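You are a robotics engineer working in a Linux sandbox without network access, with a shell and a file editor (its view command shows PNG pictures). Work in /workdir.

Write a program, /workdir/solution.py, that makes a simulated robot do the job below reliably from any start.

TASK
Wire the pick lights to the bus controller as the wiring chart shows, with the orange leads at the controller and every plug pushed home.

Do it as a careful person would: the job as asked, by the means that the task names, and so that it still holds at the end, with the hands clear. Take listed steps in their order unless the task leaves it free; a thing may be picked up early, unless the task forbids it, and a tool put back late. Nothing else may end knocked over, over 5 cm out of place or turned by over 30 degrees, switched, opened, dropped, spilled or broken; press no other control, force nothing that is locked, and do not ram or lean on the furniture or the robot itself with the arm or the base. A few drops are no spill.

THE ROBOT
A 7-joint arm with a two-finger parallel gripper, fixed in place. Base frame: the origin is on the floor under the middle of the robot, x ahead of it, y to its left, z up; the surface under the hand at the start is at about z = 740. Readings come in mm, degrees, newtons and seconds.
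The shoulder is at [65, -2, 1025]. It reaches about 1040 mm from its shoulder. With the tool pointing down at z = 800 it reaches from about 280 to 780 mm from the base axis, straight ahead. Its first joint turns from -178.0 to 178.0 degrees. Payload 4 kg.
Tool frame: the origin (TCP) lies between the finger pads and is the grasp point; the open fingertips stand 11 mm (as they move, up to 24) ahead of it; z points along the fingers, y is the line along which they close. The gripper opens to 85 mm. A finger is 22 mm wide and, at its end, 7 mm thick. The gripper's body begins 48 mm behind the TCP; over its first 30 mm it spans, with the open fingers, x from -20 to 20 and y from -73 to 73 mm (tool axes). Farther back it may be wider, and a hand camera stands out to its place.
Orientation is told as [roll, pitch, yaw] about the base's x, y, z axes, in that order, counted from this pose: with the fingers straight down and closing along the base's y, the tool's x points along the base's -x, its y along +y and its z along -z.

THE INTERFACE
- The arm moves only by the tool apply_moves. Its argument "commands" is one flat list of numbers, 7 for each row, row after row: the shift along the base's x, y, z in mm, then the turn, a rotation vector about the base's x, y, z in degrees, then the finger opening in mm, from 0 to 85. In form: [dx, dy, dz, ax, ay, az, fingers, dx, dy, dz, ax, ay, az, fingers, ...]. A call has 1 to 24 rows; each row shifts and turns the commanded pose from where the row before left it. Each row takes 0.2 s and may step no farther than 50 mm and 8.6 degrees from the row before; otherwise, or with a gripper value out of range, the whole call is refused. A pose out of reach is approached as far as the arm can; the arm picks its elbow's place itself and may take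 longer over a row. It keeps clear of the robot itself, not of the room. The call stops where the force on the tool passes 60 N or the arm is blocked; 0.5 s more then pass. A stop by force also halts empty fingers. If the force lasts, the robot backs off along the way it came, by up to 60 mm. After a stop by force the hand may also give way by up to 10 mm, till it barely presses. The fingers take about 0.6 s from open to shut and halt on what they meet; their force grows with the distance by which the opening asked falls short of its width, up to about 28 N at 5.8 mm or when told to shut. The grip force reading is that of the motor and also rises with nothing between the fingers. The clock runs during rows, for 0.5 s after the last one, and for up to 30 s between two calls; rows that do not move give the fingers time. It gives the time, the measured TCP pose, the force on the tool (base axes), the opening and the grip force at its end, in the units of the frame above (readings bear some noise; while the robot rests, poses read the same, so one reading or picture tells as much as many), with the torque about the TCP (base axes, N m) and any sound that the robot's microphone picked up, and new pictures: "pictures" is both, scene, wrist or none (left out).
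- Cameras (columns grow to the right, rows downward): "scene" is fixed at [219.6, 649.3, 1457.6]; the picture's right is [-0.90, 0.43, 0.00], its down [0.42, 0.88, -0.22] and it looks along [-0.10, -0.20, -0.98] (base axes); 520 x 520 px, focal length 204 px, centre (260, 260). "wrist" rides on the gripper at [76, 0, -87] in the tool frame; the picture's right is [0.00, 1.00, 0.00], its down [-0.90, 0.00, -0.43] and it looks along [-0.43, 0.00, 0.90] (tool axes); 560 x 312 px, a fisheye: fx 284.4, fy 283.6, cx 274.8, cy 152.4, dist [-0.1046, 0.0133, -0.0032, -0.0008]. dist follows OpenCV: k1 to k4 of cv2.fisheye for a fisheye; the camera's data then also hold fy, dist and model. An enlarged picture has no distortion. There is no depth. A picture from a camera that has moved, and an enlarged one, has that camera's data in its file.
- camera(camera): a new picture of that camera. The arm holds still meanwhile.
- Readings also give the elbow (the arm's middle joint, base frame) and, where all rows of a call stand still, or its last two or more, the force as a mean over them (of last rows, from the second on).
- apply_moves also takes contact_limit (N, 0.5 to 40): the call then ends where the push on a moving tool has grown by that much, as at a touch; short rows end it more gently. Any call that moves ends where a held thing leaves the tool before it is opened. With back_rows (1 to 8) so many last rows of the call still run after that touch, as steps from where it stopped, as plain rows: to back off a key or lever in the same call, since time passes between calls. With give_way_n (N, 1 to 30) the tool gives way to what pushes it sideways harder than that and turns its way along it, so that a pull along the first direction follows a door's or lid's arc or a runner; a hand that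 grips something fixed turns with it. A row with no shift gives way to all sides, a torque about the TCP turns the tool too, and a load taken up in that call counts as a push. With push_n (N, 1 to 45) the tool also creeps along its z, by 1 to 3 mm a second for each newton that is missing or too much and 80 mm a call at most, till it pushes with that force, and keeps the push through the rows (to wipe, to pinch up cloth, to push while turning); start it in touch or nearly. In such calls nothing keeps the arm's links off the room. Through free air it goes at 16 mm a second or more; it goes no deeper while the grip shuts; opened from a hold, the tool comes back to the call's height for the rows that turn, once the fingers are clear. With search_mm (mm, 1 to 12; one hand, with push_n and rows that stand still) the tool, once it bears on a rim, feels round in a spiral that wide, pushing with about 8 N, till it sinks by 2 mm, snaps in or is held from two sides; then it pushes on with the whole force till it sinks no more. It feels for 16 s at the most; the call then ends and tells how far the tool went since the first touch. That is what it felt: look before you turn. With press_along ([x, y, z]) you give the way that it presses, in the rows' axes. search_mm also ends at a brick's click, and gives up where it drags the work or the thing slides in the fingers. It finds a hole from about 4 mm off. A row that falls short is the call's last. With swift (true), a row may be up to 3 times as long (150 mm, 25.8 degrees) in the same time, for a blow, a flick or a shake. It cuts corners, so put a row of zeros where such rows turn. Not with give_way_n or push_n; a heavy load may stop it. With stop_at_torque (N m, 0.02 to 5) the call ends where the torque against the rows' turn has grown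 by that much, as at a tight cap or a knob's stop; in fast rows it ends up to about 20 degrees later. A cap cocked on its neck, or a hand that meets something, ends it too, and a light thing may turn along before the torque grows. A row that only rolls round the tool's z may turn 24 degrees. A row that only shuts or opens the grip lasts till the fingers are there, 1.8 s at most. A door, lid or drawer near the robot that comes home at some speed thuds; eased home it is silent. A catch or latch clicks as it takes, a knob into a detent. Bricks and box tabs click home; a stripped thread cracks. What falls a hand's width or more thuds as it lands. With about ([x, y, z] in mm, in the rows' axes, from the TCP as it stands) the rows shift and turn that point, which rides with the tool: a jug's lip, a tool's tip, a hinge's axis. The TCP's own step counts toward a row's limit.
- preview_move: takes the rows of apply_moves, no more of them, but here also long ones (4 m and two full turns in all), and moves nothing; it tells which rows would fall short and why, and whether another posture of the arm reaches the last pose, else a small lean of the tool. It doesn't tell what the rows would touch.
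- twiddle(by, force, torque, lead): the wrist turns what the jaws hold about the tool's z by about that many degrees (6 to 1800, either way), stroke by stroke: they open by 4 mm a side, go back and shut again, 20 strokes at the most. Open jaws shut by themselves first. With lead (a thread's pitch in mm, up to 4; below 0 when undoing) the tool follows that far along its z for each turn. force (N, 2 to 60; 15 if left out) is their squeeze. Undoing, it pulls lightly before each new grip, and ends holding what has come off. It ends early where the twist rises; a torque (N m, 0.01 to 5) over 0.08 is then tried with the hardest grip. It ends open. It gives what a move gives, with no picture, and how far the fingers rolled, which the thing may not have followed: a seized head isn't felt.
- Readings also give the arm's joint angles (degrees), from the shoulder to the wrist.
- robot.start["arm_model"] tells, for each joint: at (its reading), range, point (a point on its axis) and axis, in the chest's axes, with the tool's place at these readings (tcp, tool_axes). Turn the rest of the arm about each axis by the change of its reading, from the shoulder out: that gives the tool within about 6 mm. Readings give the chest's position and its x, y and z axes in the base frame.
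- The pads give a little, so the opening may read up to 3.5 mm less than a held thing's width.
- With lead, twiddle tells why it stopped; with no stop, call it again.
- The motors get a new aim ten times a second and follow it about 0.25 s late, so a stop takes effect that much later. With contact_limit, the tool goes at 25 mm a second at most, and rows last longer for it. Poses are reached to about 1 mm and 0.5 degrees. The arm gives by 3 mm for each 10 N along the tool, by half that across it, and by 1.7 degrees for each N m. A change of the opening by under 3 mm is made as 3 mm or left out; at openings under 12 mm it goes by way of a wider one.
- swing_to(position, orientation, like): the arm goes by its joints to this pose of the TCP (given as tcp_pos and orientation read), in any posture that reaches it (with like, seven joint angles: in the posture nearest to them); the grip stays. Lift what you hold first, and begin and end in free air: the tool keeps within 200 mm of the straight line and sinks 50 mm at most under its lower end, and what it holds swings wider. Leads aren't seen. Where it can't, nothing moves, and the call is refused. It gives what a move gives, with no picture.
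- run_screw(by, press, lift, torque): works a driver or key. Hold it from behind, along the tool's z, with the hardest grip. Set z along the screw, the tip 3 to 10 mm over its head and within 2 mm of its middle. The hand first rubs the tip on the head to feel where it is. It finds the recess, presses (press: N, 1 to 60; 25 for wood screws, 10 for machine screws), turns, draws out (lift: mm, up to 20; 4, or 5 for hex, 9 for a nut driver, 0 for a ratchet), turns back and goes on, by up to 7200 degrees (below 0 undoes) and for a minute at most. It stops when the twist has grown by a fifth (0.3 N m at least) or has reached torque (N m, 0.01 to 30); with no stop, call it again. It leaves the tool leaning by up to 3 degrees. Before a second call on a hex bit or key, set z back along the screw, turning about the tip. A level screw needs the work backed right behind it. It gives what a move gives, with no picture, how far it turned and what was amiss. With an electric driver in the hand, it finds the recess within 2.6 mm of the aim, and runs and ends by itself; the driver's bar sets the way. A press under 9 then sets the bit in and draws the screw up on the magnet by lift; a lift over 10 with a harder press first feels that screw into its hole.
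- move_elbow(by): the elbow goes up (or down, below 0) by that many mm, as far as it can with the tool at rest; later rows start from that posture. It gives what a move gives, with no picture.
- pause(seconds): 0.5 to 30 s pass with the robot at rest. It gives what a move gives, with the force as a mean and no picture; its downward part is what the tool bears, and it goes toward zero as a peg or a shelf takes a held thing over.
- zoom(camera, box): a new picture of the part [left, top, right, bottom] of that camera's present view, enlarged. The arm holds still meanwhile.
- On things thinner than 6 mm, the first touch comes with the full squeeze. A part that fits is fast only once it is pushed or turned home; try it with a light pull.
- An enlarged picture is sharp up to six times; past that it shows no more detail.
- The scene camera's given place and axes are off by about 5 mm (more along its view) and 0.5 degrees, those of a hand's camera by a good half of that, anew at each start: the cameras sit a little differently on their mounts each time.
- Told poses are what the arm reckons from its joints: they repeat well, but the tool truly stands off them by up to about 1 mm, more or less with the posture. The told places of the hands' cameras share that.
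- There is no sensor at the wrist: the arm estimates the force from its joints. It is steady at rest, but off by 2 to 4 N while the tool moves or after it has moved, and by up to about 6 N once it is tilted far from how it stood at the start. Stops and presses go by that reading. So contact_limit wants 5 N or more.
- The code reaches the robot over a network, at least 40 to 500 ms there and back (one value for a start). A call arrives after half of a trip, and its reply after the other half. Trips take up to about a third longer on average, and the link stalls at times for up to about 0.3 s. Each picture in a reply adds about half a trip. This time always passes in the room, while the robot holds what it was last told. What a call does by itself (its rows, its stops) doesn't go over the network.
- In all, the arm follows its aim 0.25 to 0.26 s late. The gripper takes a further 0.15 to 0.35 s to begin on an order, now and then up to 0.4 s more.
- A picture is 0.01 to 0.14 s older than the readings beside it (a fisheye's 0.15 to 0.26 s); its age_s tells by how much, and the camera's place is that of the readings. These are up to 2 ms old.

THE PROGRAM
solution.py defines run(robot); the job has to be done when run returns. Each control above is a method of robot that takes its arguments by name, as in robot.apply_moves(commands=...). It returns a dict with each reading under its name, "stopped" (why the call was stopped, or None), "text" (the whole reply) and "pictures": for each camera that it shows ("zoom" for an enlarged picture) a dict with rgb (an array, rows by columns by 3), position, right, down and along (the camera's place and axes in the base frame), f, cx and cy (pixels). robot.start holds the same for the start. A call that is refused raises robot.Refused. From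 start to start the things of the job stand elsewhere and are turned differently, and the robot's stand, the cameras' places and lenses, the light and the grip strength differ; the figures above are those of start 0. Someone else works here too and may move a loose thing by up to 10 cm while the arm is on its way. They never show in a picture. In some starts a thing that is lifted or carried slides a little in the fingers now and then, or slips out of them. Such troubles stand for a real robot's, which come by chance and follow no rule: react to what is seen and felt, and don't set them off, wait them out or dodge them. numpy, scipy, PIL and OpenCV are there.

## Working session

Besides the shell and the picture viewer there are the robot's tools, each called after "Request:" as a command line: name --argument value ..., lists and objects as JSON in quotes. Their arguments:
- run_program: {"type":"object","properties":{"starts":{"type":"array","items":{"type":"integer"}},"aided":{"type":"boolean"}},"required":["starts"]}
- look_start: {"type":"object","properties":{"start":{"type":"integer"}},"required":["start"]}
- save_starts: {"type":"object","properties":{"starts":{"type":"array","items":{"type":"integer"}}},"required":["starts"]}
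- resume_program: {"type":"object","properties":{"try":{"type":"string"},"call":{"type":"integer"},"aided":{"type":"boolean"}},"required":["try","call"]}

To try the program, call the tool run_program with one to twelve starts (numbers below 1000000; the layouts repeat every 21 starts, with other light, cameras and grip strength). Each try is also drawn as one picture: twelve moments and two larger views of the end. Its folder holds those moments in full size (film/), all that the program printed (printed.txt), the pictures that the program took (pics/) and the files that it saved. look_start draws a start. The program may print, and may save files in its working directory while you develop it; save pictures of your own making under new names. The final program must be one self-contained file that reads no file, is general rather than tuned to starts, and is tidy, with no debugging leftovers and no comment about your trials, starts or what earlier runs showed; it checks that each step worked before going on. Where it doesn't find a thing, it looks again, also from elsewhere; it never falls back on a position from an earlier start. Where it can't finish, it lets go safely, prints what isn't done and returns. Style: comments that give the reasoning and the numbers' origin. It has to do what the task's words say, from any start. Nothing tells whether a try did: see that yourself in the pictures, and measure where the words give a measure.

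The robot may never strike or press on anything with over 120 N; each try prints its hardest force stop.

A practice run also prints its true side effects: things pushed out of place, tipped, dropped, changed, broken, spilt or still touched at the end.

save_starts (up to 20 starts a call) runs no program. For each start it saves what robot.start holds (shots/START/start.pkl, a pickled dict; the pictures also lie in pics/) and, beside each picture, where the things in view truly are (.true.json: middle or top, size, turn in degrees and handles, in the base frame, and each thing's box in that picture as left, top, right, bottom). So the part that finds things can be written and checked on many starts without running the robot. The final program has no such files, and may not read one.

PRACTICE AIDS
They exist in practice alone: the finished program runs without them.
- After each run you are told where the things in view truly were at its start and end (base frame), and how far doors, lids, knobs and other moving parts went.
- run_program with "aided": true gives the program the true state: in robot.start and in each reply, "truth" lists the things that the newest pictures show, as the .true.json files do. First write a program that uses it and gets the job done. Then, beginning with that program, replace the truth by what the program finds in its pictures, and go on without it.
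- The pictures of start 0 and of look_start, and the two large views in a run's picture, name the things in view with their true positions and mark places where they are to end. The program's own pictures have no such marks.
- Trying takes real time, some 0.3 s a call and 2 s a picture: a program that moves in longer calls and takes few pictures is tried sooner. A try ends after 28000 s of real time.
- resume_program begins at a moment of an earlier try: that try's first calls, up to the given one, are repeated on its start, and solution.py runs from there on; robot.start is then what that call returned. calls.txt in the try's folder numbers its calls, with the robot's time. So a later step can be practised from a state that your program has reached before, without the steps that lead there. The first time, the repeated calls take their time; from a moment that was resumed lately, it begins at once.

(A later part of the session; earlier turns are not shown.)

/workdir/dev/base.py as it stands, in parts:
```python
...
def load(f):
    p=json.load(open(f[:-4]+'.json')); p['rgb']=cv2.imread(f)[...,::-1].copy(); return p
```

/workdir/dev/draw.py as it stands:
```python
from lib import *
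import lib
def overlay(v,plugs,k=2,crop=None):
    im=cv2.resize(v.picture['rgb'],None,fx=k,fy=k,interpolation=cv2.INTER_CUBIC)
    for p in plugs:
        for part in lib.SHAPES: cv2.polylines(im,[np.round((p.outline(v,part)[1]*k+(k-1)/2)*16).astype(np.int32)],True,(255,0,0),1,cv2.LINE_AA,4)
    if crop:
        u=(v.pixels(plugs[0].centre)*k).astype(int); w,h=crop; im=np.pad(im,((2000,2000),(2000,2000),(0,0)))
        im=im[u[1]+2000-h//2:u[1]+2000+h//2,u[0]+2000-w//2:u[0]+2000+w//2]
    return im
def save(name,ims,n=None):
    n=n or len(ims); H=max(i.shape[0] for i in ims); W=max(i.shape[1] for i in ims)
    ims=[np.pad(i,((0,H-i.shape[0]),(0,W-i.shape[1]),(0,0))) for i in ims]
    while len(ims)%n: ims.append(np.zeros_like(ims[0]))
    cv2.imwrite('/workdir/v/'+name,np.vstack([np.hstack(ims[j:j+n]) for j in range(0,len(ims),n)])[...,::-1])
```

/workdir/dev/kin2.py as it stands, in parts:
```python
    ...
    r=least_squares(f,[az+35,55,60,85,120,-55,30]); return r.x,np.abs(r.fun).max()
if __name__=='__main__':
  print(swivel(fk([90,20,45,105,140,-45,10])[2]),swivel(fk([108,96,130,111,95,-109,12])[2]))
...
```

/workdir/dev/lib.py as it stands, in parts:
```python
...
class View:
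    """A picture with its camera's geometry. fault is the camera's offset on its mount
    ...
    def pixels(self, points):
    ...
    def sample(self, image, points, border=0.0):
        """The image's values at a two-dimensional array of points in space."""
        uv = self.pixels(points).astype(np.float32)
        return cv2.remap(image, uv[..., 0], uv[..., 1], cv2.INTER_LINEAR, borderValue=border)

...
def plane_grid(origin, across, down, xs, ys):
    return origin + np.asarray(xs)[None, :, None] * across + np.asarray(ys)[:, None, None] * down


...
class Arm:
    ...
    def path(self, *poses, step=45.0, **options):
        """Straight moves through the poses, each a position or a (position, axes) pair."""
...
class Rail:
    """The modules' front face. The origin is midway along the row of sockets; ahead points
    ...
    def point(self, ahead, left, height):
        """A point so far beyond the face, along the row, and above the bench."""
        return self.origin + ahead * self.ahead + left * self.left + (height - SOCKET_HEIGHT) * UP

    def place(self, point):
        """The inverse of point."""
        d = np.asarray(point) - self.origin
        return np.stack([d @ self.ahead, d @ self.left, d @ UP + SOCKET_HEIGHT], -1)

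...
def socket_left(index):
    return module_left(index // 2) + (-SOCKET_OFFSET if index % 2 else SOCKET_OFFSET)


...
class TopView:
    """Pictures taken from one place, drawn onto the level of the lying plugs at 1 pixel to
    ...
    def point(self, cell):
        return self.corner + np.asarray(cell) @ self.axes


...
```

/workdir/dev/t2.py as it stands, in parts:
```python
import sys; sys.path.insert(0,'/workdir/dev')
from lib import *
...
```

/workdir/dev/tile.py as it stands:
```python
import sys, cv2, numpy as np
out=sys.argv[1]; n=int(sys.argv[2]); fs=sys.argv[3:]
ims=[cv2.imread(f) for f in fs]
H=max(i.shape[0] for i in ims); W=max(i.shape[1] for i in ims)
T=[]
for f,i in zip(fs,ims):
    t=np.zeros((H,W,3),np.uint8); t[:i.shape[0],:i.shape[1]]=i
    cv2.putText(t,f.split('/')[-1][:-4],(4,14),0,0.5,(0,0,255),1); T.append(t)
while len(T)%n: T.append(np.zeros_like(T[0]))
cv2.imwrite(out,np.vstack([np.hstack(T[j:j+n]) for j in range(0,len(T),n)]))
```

View /workdir/runs/012_start0/film.png

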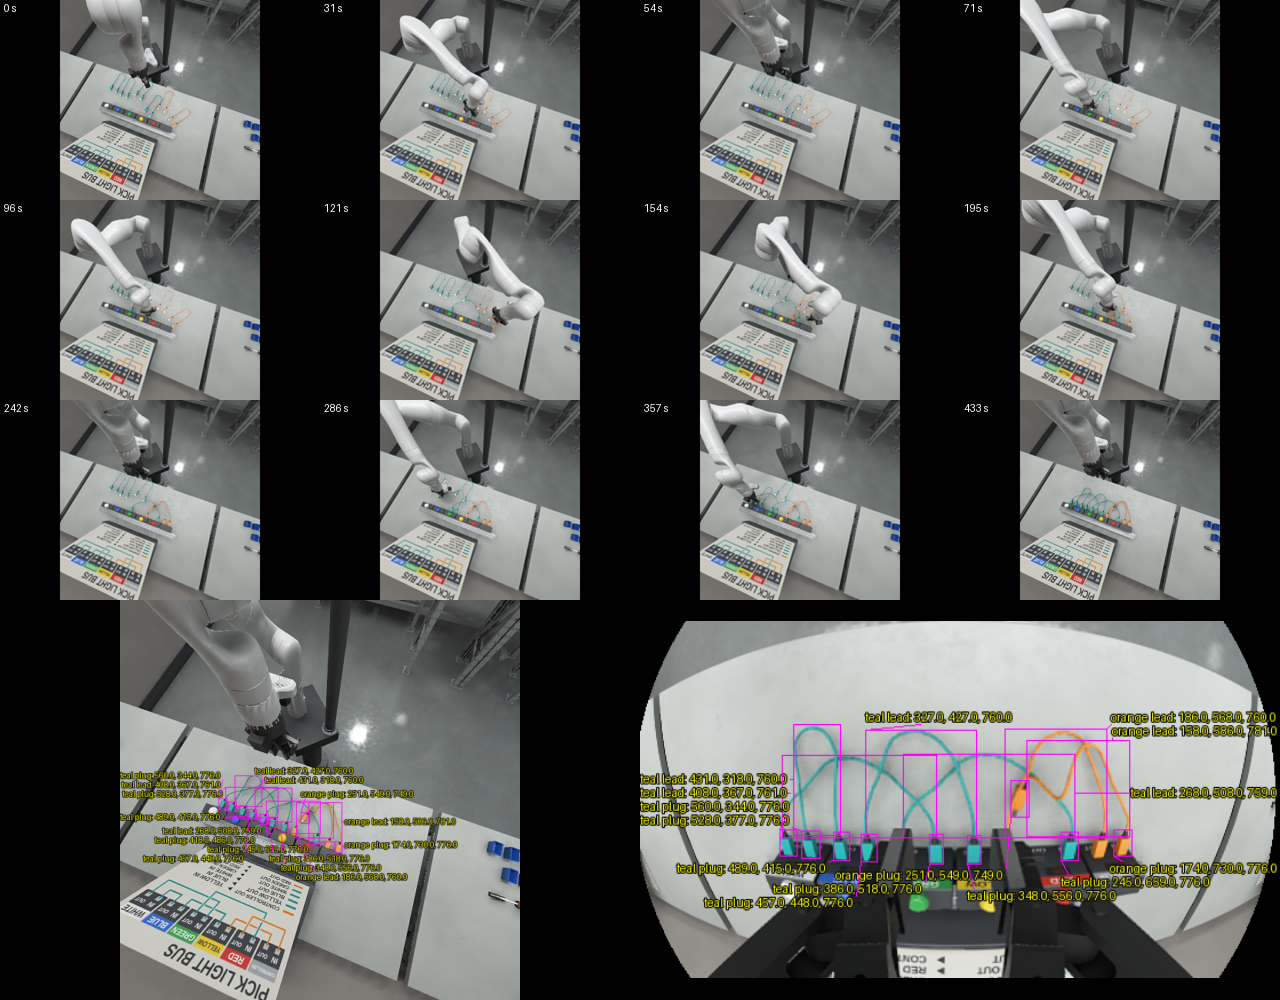

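```bash
cd /workdir && sed -n '/PLUG \[-66/,/PLUG \[-126/p' runs/012_start0/dev.txt | grep -v -e '^teal' -e margin -e zoom| cut -c1-160
```

```text
PLUG [-66. 278.   8.] -> 3 lean 12
   #72 t122 [-82.9 289.4 151. ] F [-1.  0.  1.] w 30.7 0.0 
   #73 t123 [-82.6 289.9 101.4] F [ 0. -0.  2.] w 30.7 0.0 
   fit [ 1.4 -2.1  0.4] [ 0.3 -2.8 -2.3] 0.93
   #75 t125 [-72.6 280.8  49.5] F [-1. -2.  2.] w 30.7 0.1 
   #76 t127 [-70.4 278.9  27.5] F [-2. -0.  4.] w 30.7 0.0 
   #77 t128 [-70.4 279.   27.9] F [-2. -0.  4.] w 18.9 28.1 
   #78 t130 [-85.3 279.4  94.3] F [ 1. -0.  0.] w 18.9 27.9 
   #79 t133 [-75.1 126.5  94.8] F [-1.  1.  1.] w 18.9 27.7 
   #80 t135 [-46.2 126.6  55.7] F [-0. -1.  2.] w 18.9 27.7 
   fit [0.1 0.1 0.5] [ 0.1 -0.4  0. ] 0.71
   #82 t137 [-37.1 126.9  55.4] F [-1.  1.  1.] w 18.9 27.7 
   #83 t139 [-28.2 126.9  55.5] F [-7. -4.  4.] w 18.9 28.1 
   #84 t141 [-21.9 127.   55.9] F [-14.  -7.   8.] w 18.9 28.2  heard: snap
SNAP True
   #85 t142 [-21.8 126.9  55.9] F [-14.  -7.   7.] w 18.9 27.8 
   #86 t144 [-21.9 127.   56. ] F [-0. -1.  2.] w 30.7 0.1 
   #87 t146 [-29.5 127.4 128.8] F [-0.  0.  2.] w 30.7 0.1 
   #88 t148 [-213.3    0.4  332.7] F [1. 1. 1.] w 30.7 0.0 
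orange 3 [([-122, 207], -6, 0.63), ([-52, 294], 31, 0.47), ([-129, 142], 171, 0.4)]
PLUG [-52. 294.   8.] -> 0 lean 12
   #92 t154 [-68.9 282.9 150.3] F [-1. -1.  2.] w 30.7 0.1 
   #93 t155 [-69.2 283.8 101.6] F [1. 2. 2.] w 30.7 0.0 
   fit [-2.5 -3.   0.3] [ 0.6 -1.2 -1.4] 0.91
   #95 t157 [-61.  285.3  48.8] F [-2.  1.  2.] w 30.7 0.0 
   #96 t159 [-56.7 288.2  28.7] F [-0. -1.  2.] w 30.7 0.1 
   #97 t160 [-56.6 288.2  29.1] F [-0. -1.  2.] w 19.2 28.2 
   #98 t162 [-72.1 288.9  96.1] F [-0. -1.  0.] w 19.2 27.6 
   #99 t164 [-74.6 272.4  95.8] F [-1. -0.  1.] w 19.2 27.8 
   #100 t167 [-44.6 273.5  57. ] F [ 0. -1.  4.] w 19.2 27.8 
   fit [-0.  -0.1  0.6] [0.  0.1 0.2] 0.8
   #102 t168 [-36.8 273.   55.4] F [-1.  0.  2.] w 19.2 27.6 
   #103 t170 [-27.3 273.   56.6] F [-7. -4.  6.] w 19.2 27.7 
   #104 t172 [-20.9 273.2  56.8] F [-13.  -6.   6.] w 18.9 27.9  heard: snap
SNAP True
   #105 t173 [-20.9 273.2  56.8] F [-13.  -6.   5.] w 18.9 28.0 
   #106 t175 [-20.9 273.2  56.8] F [-1. -1.  1.] w 30.7 0.0 
   #107 t177 [-30.1 274.4 129.8] F [ 0.  1. -0.] w 30.7 0.1 
   #108 t180 [-213.4   -0.8  332.6] F [-1.  0.  2.] w 30.7 0.0 
orange 2 [([-121, 207], -5, 0.64), ([-129, 142], -8, 0.51)]
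PLUG [-129.  142.    8.] -> 4 lean 12
   #112 t184 [-149.7  144.2  150.6] F [1. 1. 2.] w 30.7 0.1 
   #113 t186 [-149.9  144.4  101.4] F [-0. -1.  2.] w 30.7 0.1 
   fit [ 0.4 -1.7  0.1] [1.4 0.9 1. ] 0.67
   #115 t188 [-138.2  141.2   52.9] F [ 1. -1.  1.] w 30.7 0.0 
   #116 t190 [-133.9  140.    31.2] F [ 0. -1.  2.] w 30.7 0.1 
   #117 t192 [-133.8  140.1   31.6] F [ 0. -1.  2.] w 18.9 27.7 
   #118 t193 [-149.2  140.6   97.9] F [1. 0. 1.] w 18.9 28.3 
   #119 t195 [-74.5  72.4  98.3] F [-0.  2. -1.] w 18.9 27.3 
   #120 t198 [-45.   72.8  59.9] F [-1. -1.  3.] w 18.9 27.6 
   fit [-0.3 -0.2  0.3] [0.1 1.8 0.1] 0.67
   #122 t200 [-37.   73.3  58.7] F [-2. -0.  1.] w 18.9 27.7 
   #123 t201 [-27.9  72.9  60. ] F [-9. -3.  5.] w 18.9 27.9 
   #124 t203 [-21.3  72.9  60.3] F [-16.  -4.   8.] w 18.9 27.7  heard: snap
SNAP True
   #125 t204 [-21.3  72.9  60.3] F [-16.  -4.   7.] w 18.9 27.8 
   #126 t206 [-21.5  73.   60.5] F [-2. -1.  1.] w 31.2 1.1 
   #127 t208 [-37.5  76.9 122.4] F [ -6.   4. -12.] w 31.7 1.2 
   #128 t211 [-207.6   -3.5  343.1] F [-1. -0.  1.] w 30.7 0.1  heard: pop
orange 1 [([-108, 209], 45, 0.7), ([-92, 93], -18, 0.63)]
PLUG [-108.  209.    8.] -> 1 lean 12
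   #132 t216 [-123.1  194.1  151. ] F [0. 0. 1.] w 30.7 0.0 
   #133 t217 [-122.1  193.6  100.9] F [-1. -1.  2.] w 30.7 0.0 
   fit [-1.6 -2.4 -0. ] [-0.4  4.3  0.1] 0.8
   #135 t219 [-115.4  198.7   49.1] F [-0.  0.  2.] w 30.7 0.0 
   #136 t221 [-110.3  202.4   28. ] F [-1.  1.  4.] w 30.7 0.0 
   #137 t223 [-110.2  202.5   28.5] F [-1.  1.  4.] w 19.2 28.1 
   #138 t225 [-126.1  202.4   95.2] F [0. 0. 1.] w 19.2 27.8 
   #139 t227 [-74.  227.1  95.7] F [ 0. -0.  1.] w 19.2 27.8 
   #140 t229 [-43.6 227.6  56.1] F [-1.  0.  2.] w 19.2 27.7 
   fit [-0.7 -0.4  1. ] [ 0.1 -0.6  0.1] 0.74
   #142 t231 [-35.2 226.8  55.2] F [-2. -0.  1.] w 19.2 27.8 
   #143 t233 [-25.8 226.6  56.9] F [-7. -4.  4.] w 19.2 28.1 
   #144 t235 [-19.4 226.9  57. ] F [-14.  -6.   6.] w 18.9 27.8  heard: snap
SNAP True
   #145 t236 [-19.4 226.9  57. ] F [-14.  -6.   6.] w 18.9 28.5 
   #146 t238 [-19.4 226.9  57.1] F [-1. -1.  2.] w 30.7 0.0 
   #147 t240 [-27.  227.2 128.9] F [-1. -1.  3.] w 30.7 0.1 
   #148 t242 [-2.139e+02  3.000e-01  3.336e+02] F [-0.  0.  0.] w 30.7 0.1 
orange 0 [([-92, 93], -18, 0.37)]
PLUG [-126. -176.    8.] -> 6 lean 12
```

```bash
cd /workdir && cat > dev/mos.py <<'E'
import sys,glob,os; sys.path.insert(0,'/workdir/dev')
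from lib import *
import pickle, base
def cal(d):
    o,y,g,f=pickle.load(open(d+'/cal.pkl','rb')); return Rail(o,y),g,f
def views(d):
    rail,g,f=cal(d)
    return {int(os.path.basename(p)[:3]):View(base.load(p),f,g) for p in sorted(glob.glob(d+'/pics/*_zoom.png'))}
def surveys(d):
    rail,g,f=cal(d); V=views(d); out=[]
    for n,v in V.items():
        if rail.place(v.origin)[2]>385 and n>15:
            if out and n-out[-1][0]<len(out[-1][1])+1 and np.linalg.norm(out[-1][1][0].origin-v.origin)<2: out[-1][1].append(v)
            else: out.append((n,[v]))
    return rail,out
def mosaic(rail,vs,lefts=(-480,480),aheads=(-30,350),k=1.0):
    grid=plane_grid(rail.point(0,0,8),-rail.left,-rail.ahead,np.arange(*lefts,k),np.arange(*aheads,k))
    im=np.zeros(grid.shape,np.float32); best=np.full(grid.shape[:2],.5)
    for v in vs:
        o=np.abs(v.pixels(grid)/559-.5).max(-1); m=o<best; best[m]=o[m]; im[m]=v.sample(v.rgb,grid)[m]
    return np.clip(im*255,0,255).astype(np.uint8)
if __name__=='__main__':
    import draw
    rail,S=surveys('runs/'+sys.argv[1]); a=sys.argv
    sel=eval(a[2]) if len(a)>2 else range(len(S)); lefts=eval(a[3]) if len(a)>3 else (-480,480); k=float(a[4]) if len(a)>4 else 2; n=int(a[5]) if len(a)>5 else 3
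    ims=[]
    for i in sel:
        im=mosaic(rail,S[i][1],lefts,k=k); cv2.putText(im,'%d #%d'%(i,S[i][0]),(3,im.shape[0]-5),0,0.5,(255,0,0),1); ims.append(im)
    draw.save('a.png',ims,n)
E
python3 dev/mos.py 012_start0 'range(1,13)' '(-400,100)' 1.5 4
```

```text
(no output)
```

View /workdir/v/a.png

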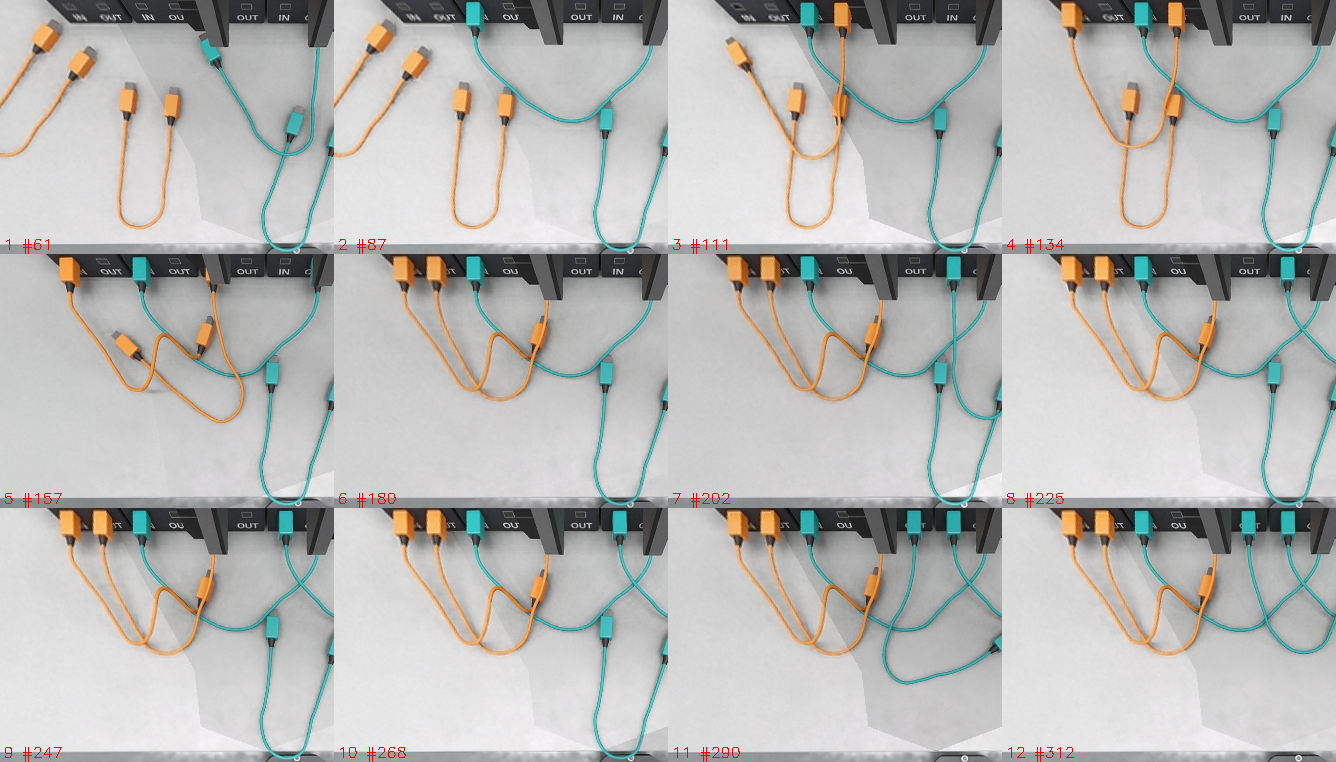

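```bash
cd /workdir && ls runs/012_start0/pics | grep png | sed -n 25,45p | tr '\n' ' '; sed -n 136,160p runs/012_start0/calls.txt | cut -c1-150; ls runs/012_start0/film
```

```text
089_zoom.png 093_zoom.png 101_zoom.png 111_zoom.png 112_zoom.png 113_zoom.png 117_zoom.png 125_zoom.png 134_zoom.png 135_zoom.png 136_zoom.png 140_zoom.png 148_zoom.png 157_zoom.png 158_zoom.png 159_zoom.png 162_zoom.png 171_zoom.png 180_zoom.png 181_zoom.png 182_zoom.png 136 221.4 s apply_moves
137 223.0 s apply_moves
138 224.9 s apply_moves
139 227.2 s apply_moves
140 229.4 s apply_moves
141 229.8 s zoom
142 231.4 s apply_moves
143 233.3 s apply_moves
144 235.0 s apply_moves
145 236.1 s apply_moves
146 237.9 s apply_moves
147 239.8 s apply_moves
148 242.5 s apply_moves
149 242.9 s zoom
150 243.4 s zoom
151 244.0 s zoom
152 247.1 s apply_moves
153 248.6 s apply_moves
154 249.0 s zoom
155 250.7 s apply_moves
156 252.7 s apply_moves
157 254.2 s apply_moves
158 256.1 s apply_moves
159 258.5 s apply_moves
160 260.8 s apply_moves
00_0s.png
01_31s.png
02_54s.png
03_71s.png
04_96s.png
05_121s.png
06_154s.png
07_195s.png
08_242s.png
09_286s.png
10_357s.png
11_433s.png
```

```bash
cd /workdir && P=runs/012_start0/pics; python3 dev/tile.py v/a.png 3 $P/140_zoom.png $P/148_zoom.png $P/125_zoom.png && python3 -c "
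import cv2; i=cv2.imread('v/a.png'); cv2.imwrite('v/a.png',cv2.resize(i,None,fx=.8,fy=.8,interpolation=cv2.INTER_AREA))"; grep -v '^   #' runs/012_start17/dev.txt | cut -c1-220; grep -e pop -e thud runs/012_start17/dev.txt
```

```text
orange 4 [([-63, 275], -31, 0.54), ([-75, 425], -1, 0.51), ([-91, 215], -32, 0.49), ([-85, 371], 10, 0.47)]
margin 17.279481971253823
teal 8 [([-161, -9], -28, 0.83), ([-192, -67], -28, 0.78), ([-176, -259], 1, 0.67), ([-39, -199], -5, 0.66), ([-44, -265], -12, 0.63), ([-209, 195], -5, 0.49), ([-173, -196], -5, 0.49), ([-214, 129], -6, 0.44)]
margin 19.003943765538082
PLUG [ -39. -199.    8.] -> 9 lean 12
   fit [ 0.7 -1.  -0.2] [0.8 2.2 0.2] 0.96
   fit [ 1.2 -0.4 -0.3] [ 0.  -1.3 -0.1] 0.96
SNAP True
orange 4 [([-64, 275], -31, 0.56), ([-75, 425], 0, 0.52), ([-92, 215], -32, 0.52), ([-85, 371], 13, 0.48)]
margin 34.98827006587649
teal 7 [([-161, -8], -28, 0.82), ([-192, -66], -28, 0.77), ([-173, -196], -4, 0.58), ([-44, -265], -15, 0.57), ([-210, 195], -5, 0.48), ([-177, -261], -3, 0.47), ([-215, 129], -6, 0.46)]
margin 22.31058949379105
PLUG [ -44. -265.    8.] -> 10 lean 15
   fit [-0.1 -0.5 -0.1] [ 0.2 -6.5  7.7] 0.95
   fit [ 1.2 -0.3 -0.7] [ 0.1 -0.9  0.1] 0.95
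SNAP True
orange 4 [([-75, 426], 0, 0.52), ([-63, 275], -32, 0.51), ([-91, 215], -32, 0.49), ([-85, 371], 10, 0.45)]
margin 36.58787700918711
teal 6 [([-161, -8], -28, 0.81), ([-192, -67], -28, 0.75), ([-177, -261], -4, 0.54), ([-209, 196], -5, 0.5), ([-215, 129], -6, 0.4), ([-173, -196], -4, 0.29)]
margin 44.41720096706444
PLUG [-91. 215.   8.] -> 4 lean 12
   fit [ 1.7 -0.5  0.4] [-0.5 -3.2 -0.9] 0.94
   fit [-0.3 -0.3  0.5] [ 0.1 -0.5 -0.2] 0.74
SNAP True
orange 3 [([-30, 258], 13, 0.42), ([-132, 375], 46, 0.4), ([-78, 254], 177, 0.21)]
margin 0.8019324504944407
teal 6 [([-161, -9], -28, 0.81), ([-193, -67], -28, 0.76), ([-211, 194], -6, 0.53), ([-177, -261], -4, 0.5), ([-215, 128], -5, 0.49), ([-173, -195], -5, 0.26)]
margin 43.76145482006016
PLUG [-78. 254.   8.] -> 1 lean 12
   fit [-0.1 -1.6 -0.1] [ 0.7  1.9 -6.9] 0.17
MISHAP the plug is no longer where it was seen
orange 3 []
margin inf
teal 6 [([-161, -8], -28, 0.8), ([-192, -67], -28, 0.75), ([-176, -261], -3, 0.51), ([-214, 129], -6, 0.37), ([-209, 195], -6, 0.34), ([-173, -195], -4, 0.28)]
margin 44.20002988304152
```

View /workdir/v/a.png

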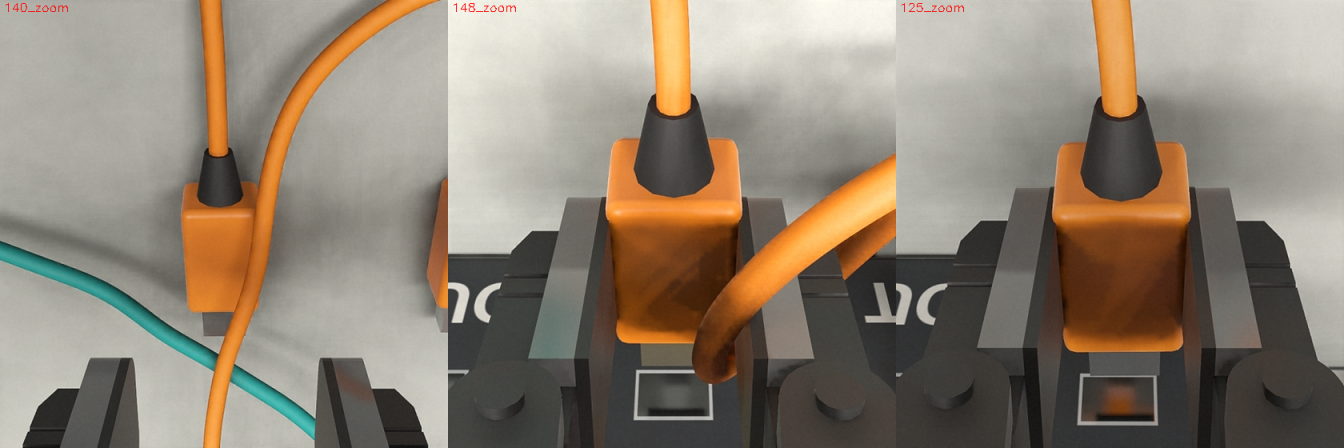

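```bash
cd /workdir && python3 dev/mos.py 012_start17 'range(5)' '(-480,480)' 1.6 2
```

```text
(no output)
```

View /workdir/v/a.png

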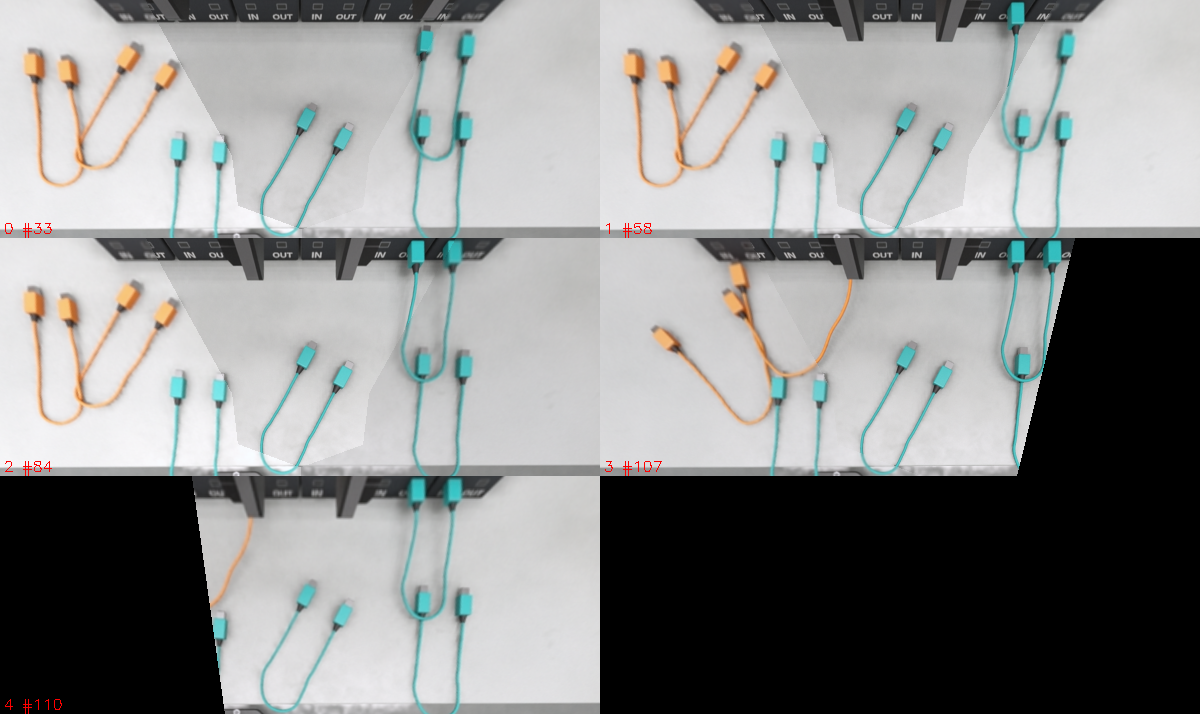

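```bash
cd /workdir && tail -32 runs/012_start17/dev.txt | cut -c1-150 | grep -v -e ^teal -e margin; python3 - <<'E'
import sys; sys.path.insert(0,'dev')
from mos import *
d='runs/012_start17'; rail,g,f=cal(d)
for n,v in views(d).items():
    if n>100: print(n, rail.place(v.origin).round(1), v.focal, v.centre, v.picture.get('age_s'))
E
P=runs/012_start17/pics; ls $P | tail -16 | tr '\n' ' '
```

```text
   #82 t119 [-25.4  73.5  56.4] F [-5.  0.  2.] w 19.2 28.4 
   #83 t120 [-18.9  73.2  56.6] F [-14.   1.   5.] w 19.2 28.9  heard: snap
SNAP True
   #84 t121 [-18.9  73.2  56.6] F [-14.   1.   5.] w 19.2 28.3 
   #85 t123 [-19.   73.1  56.7] F [-0.  1. -1.] w 30.8 0.1 
   #86 t124 [-27.8  73.8 129.9] F [ 1.  0. -1.] w 30.8 0.2 
   #87 t127 [-213.3    0.7  331.9] F [1. 0. 1.] w 30.8 0.0 
   #88 zoom
   #89 zoom
   #90 zoom
orange 3 [([-30, 258], 13, 0.42), ([-132, 375], 46, 0.4), ([-78, 254], 177, 0.21)]
PLUG [-78. 254.   8.] -> 1 lean 12
   #91 move_elbow
   #92 t135 [-58.2 251.3 149.4] F [ 1. -1.  0.] w 30.8 0.0 
   #93 t136 [-56.7 252.6 101.6] F [ 2.  0. -0.] w 30.8 0.0 
   #94 zoom
   fit [-0.1 -1.6 -0.1] [ 0.7  1.9 -6.9] 0.17
MISHAP the plug is no longer where it was seen
   #95 t137 [-56.7 252.7 101.9] F [ 2.  0. -0.] w 30.8 0.1 
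   #96 t138 [-56.8 252.7 101.8] F [ 2.  0. -0.] w 30.8 0.1 
   #97 t140 [-41.2 251.7 175.1] F [2. 0. 1.] w 30.8 0.0 
   #98 t145 [-213.3    0.8  331.6] F [ 1. -0.  1.] w 30.8 0.0 
   #99 zoom
   #100 zoom
   #101 zoom
orange 3 []
107 [-2.908e+02  2.000e-01  4.191e+02] [226. 226.] [ 75.  484.7] 0.232
108 [-2.906e+02  2.000e-01  4.190e+02] [519.8 519.8] [283.6 398.5] 0.223
110 [-2.906e+02  2.000e-01  4.190e+02] [224.7 224.7] [481.7 481.7] 0.224
115 [ 36.8 248.8 171. ] [947.9 947.9] [273.2 347.7] 0.222
121 [-2.906e+02  3.000e-01  4.187e+02] [225.6 225.6] [ 76.2 483.5] 0.22
122 [-2.905e+02  3.000e-01  4.186e+02] [519.8 519.8] [283.6 398.5] 0.23
123 [-2.905e+02  3.000e-01  4.186e+02] [224.7 224.7] [481.7 481.7] 0.241
098_zoom.json 098_zoom.png 107_zoom.json 107_zoom.png 108_zoom.json 108_zoom.png 110_zoom.json 110_zoom.png 115_zoom.json 115_zoom.png 121_zoom.json 121_zoom.png 122_zoom.json 122_zoom.png 123_zoom.json 123_zoom.png 
```

```bash
cd /workdir && P=runs/012_start17/pics; python3 dev/tile.py v/a.png 3 $P/107_zoom.png $P/115_zoom.png $P/121_zoom.png && python3 -c "
import cv2; i=cv2.imread('v/a.png'); cv2.imwrite('v/a.png',cv2.resize(i,None,fx=.8,fy=.8,interpolation=cv2.INTER_AREA))"
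```

```text
(no output)
```

View /workdir/v/a.png

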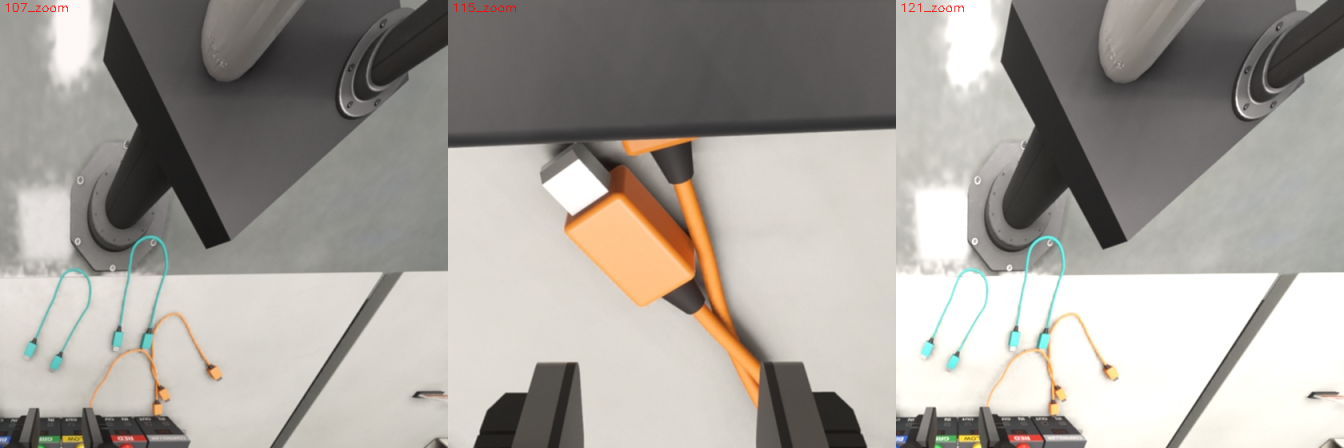

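```bash
cd /workdir && python3 - <<'E'
import pickle,numpy as np
s=pickle.load(open('shots/0/start.pkl','rb'))
print(s.keys()); print(s['arm_model']['range'])
E
python3 - <<'E'
import sys; sys.path.insert(0,'/workdir/dev')
import os; os.chdir('/workdir')
from mos import *
import draw
rail,S=surveys('runs/012_start0')
V=S[-1][1]
ims=[cv2.resize(v.picture['rgb'],None,fx=1,fy=1) for v in V[1:2]]
im=mosaic(rail,V,(-330,330),(-30,260),0.5)
def curve(a,b):
    t=np.linspace(0,1,40)[:,None]
    for k in np.arange(40,300,2.):
        P=np.array([[-44,a],[-44-k,a],[-44-k,b],[-44,b]])
        c=(1-t)**3*P[0]+3*t*(1-t)**2*P[1]+3*t*t*(1-t)*P[2]+t**3*P[3]
        if np.hypot(*np.diff(c,axis=0).T).sum()>=350: return c
top=TopView(V,rail,{})
for a,b in ((5,8),(7,2),(9,10),(11,6),(1,4)):
    c=curve(socket_left(a),socket_left(b))
    cv2.polylines(im,[np.int32(np.c_[(-c[:,1]+330)*2,(-c[:,0]+30)*2])],False,(255,0,0),1)
draw.save('a.png',[im])
E
```

```text
dict_keys(['stopped', 'text', 'time', 'tcp_pos', 'orientation', 'force', 'torque', 'gripper_width', 'finger_force', 'joint angles', 'elbow', 'chest position', 'chest axes', 'pictures', 'arm_model'])
[[-175.0, 175.0], [-126.0, 126.0], [-175.0, 175.0], [2.0, 145.0], [-175.0, 175.0], [-117.0, 117.0], [-175.0, 175.0]]
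```

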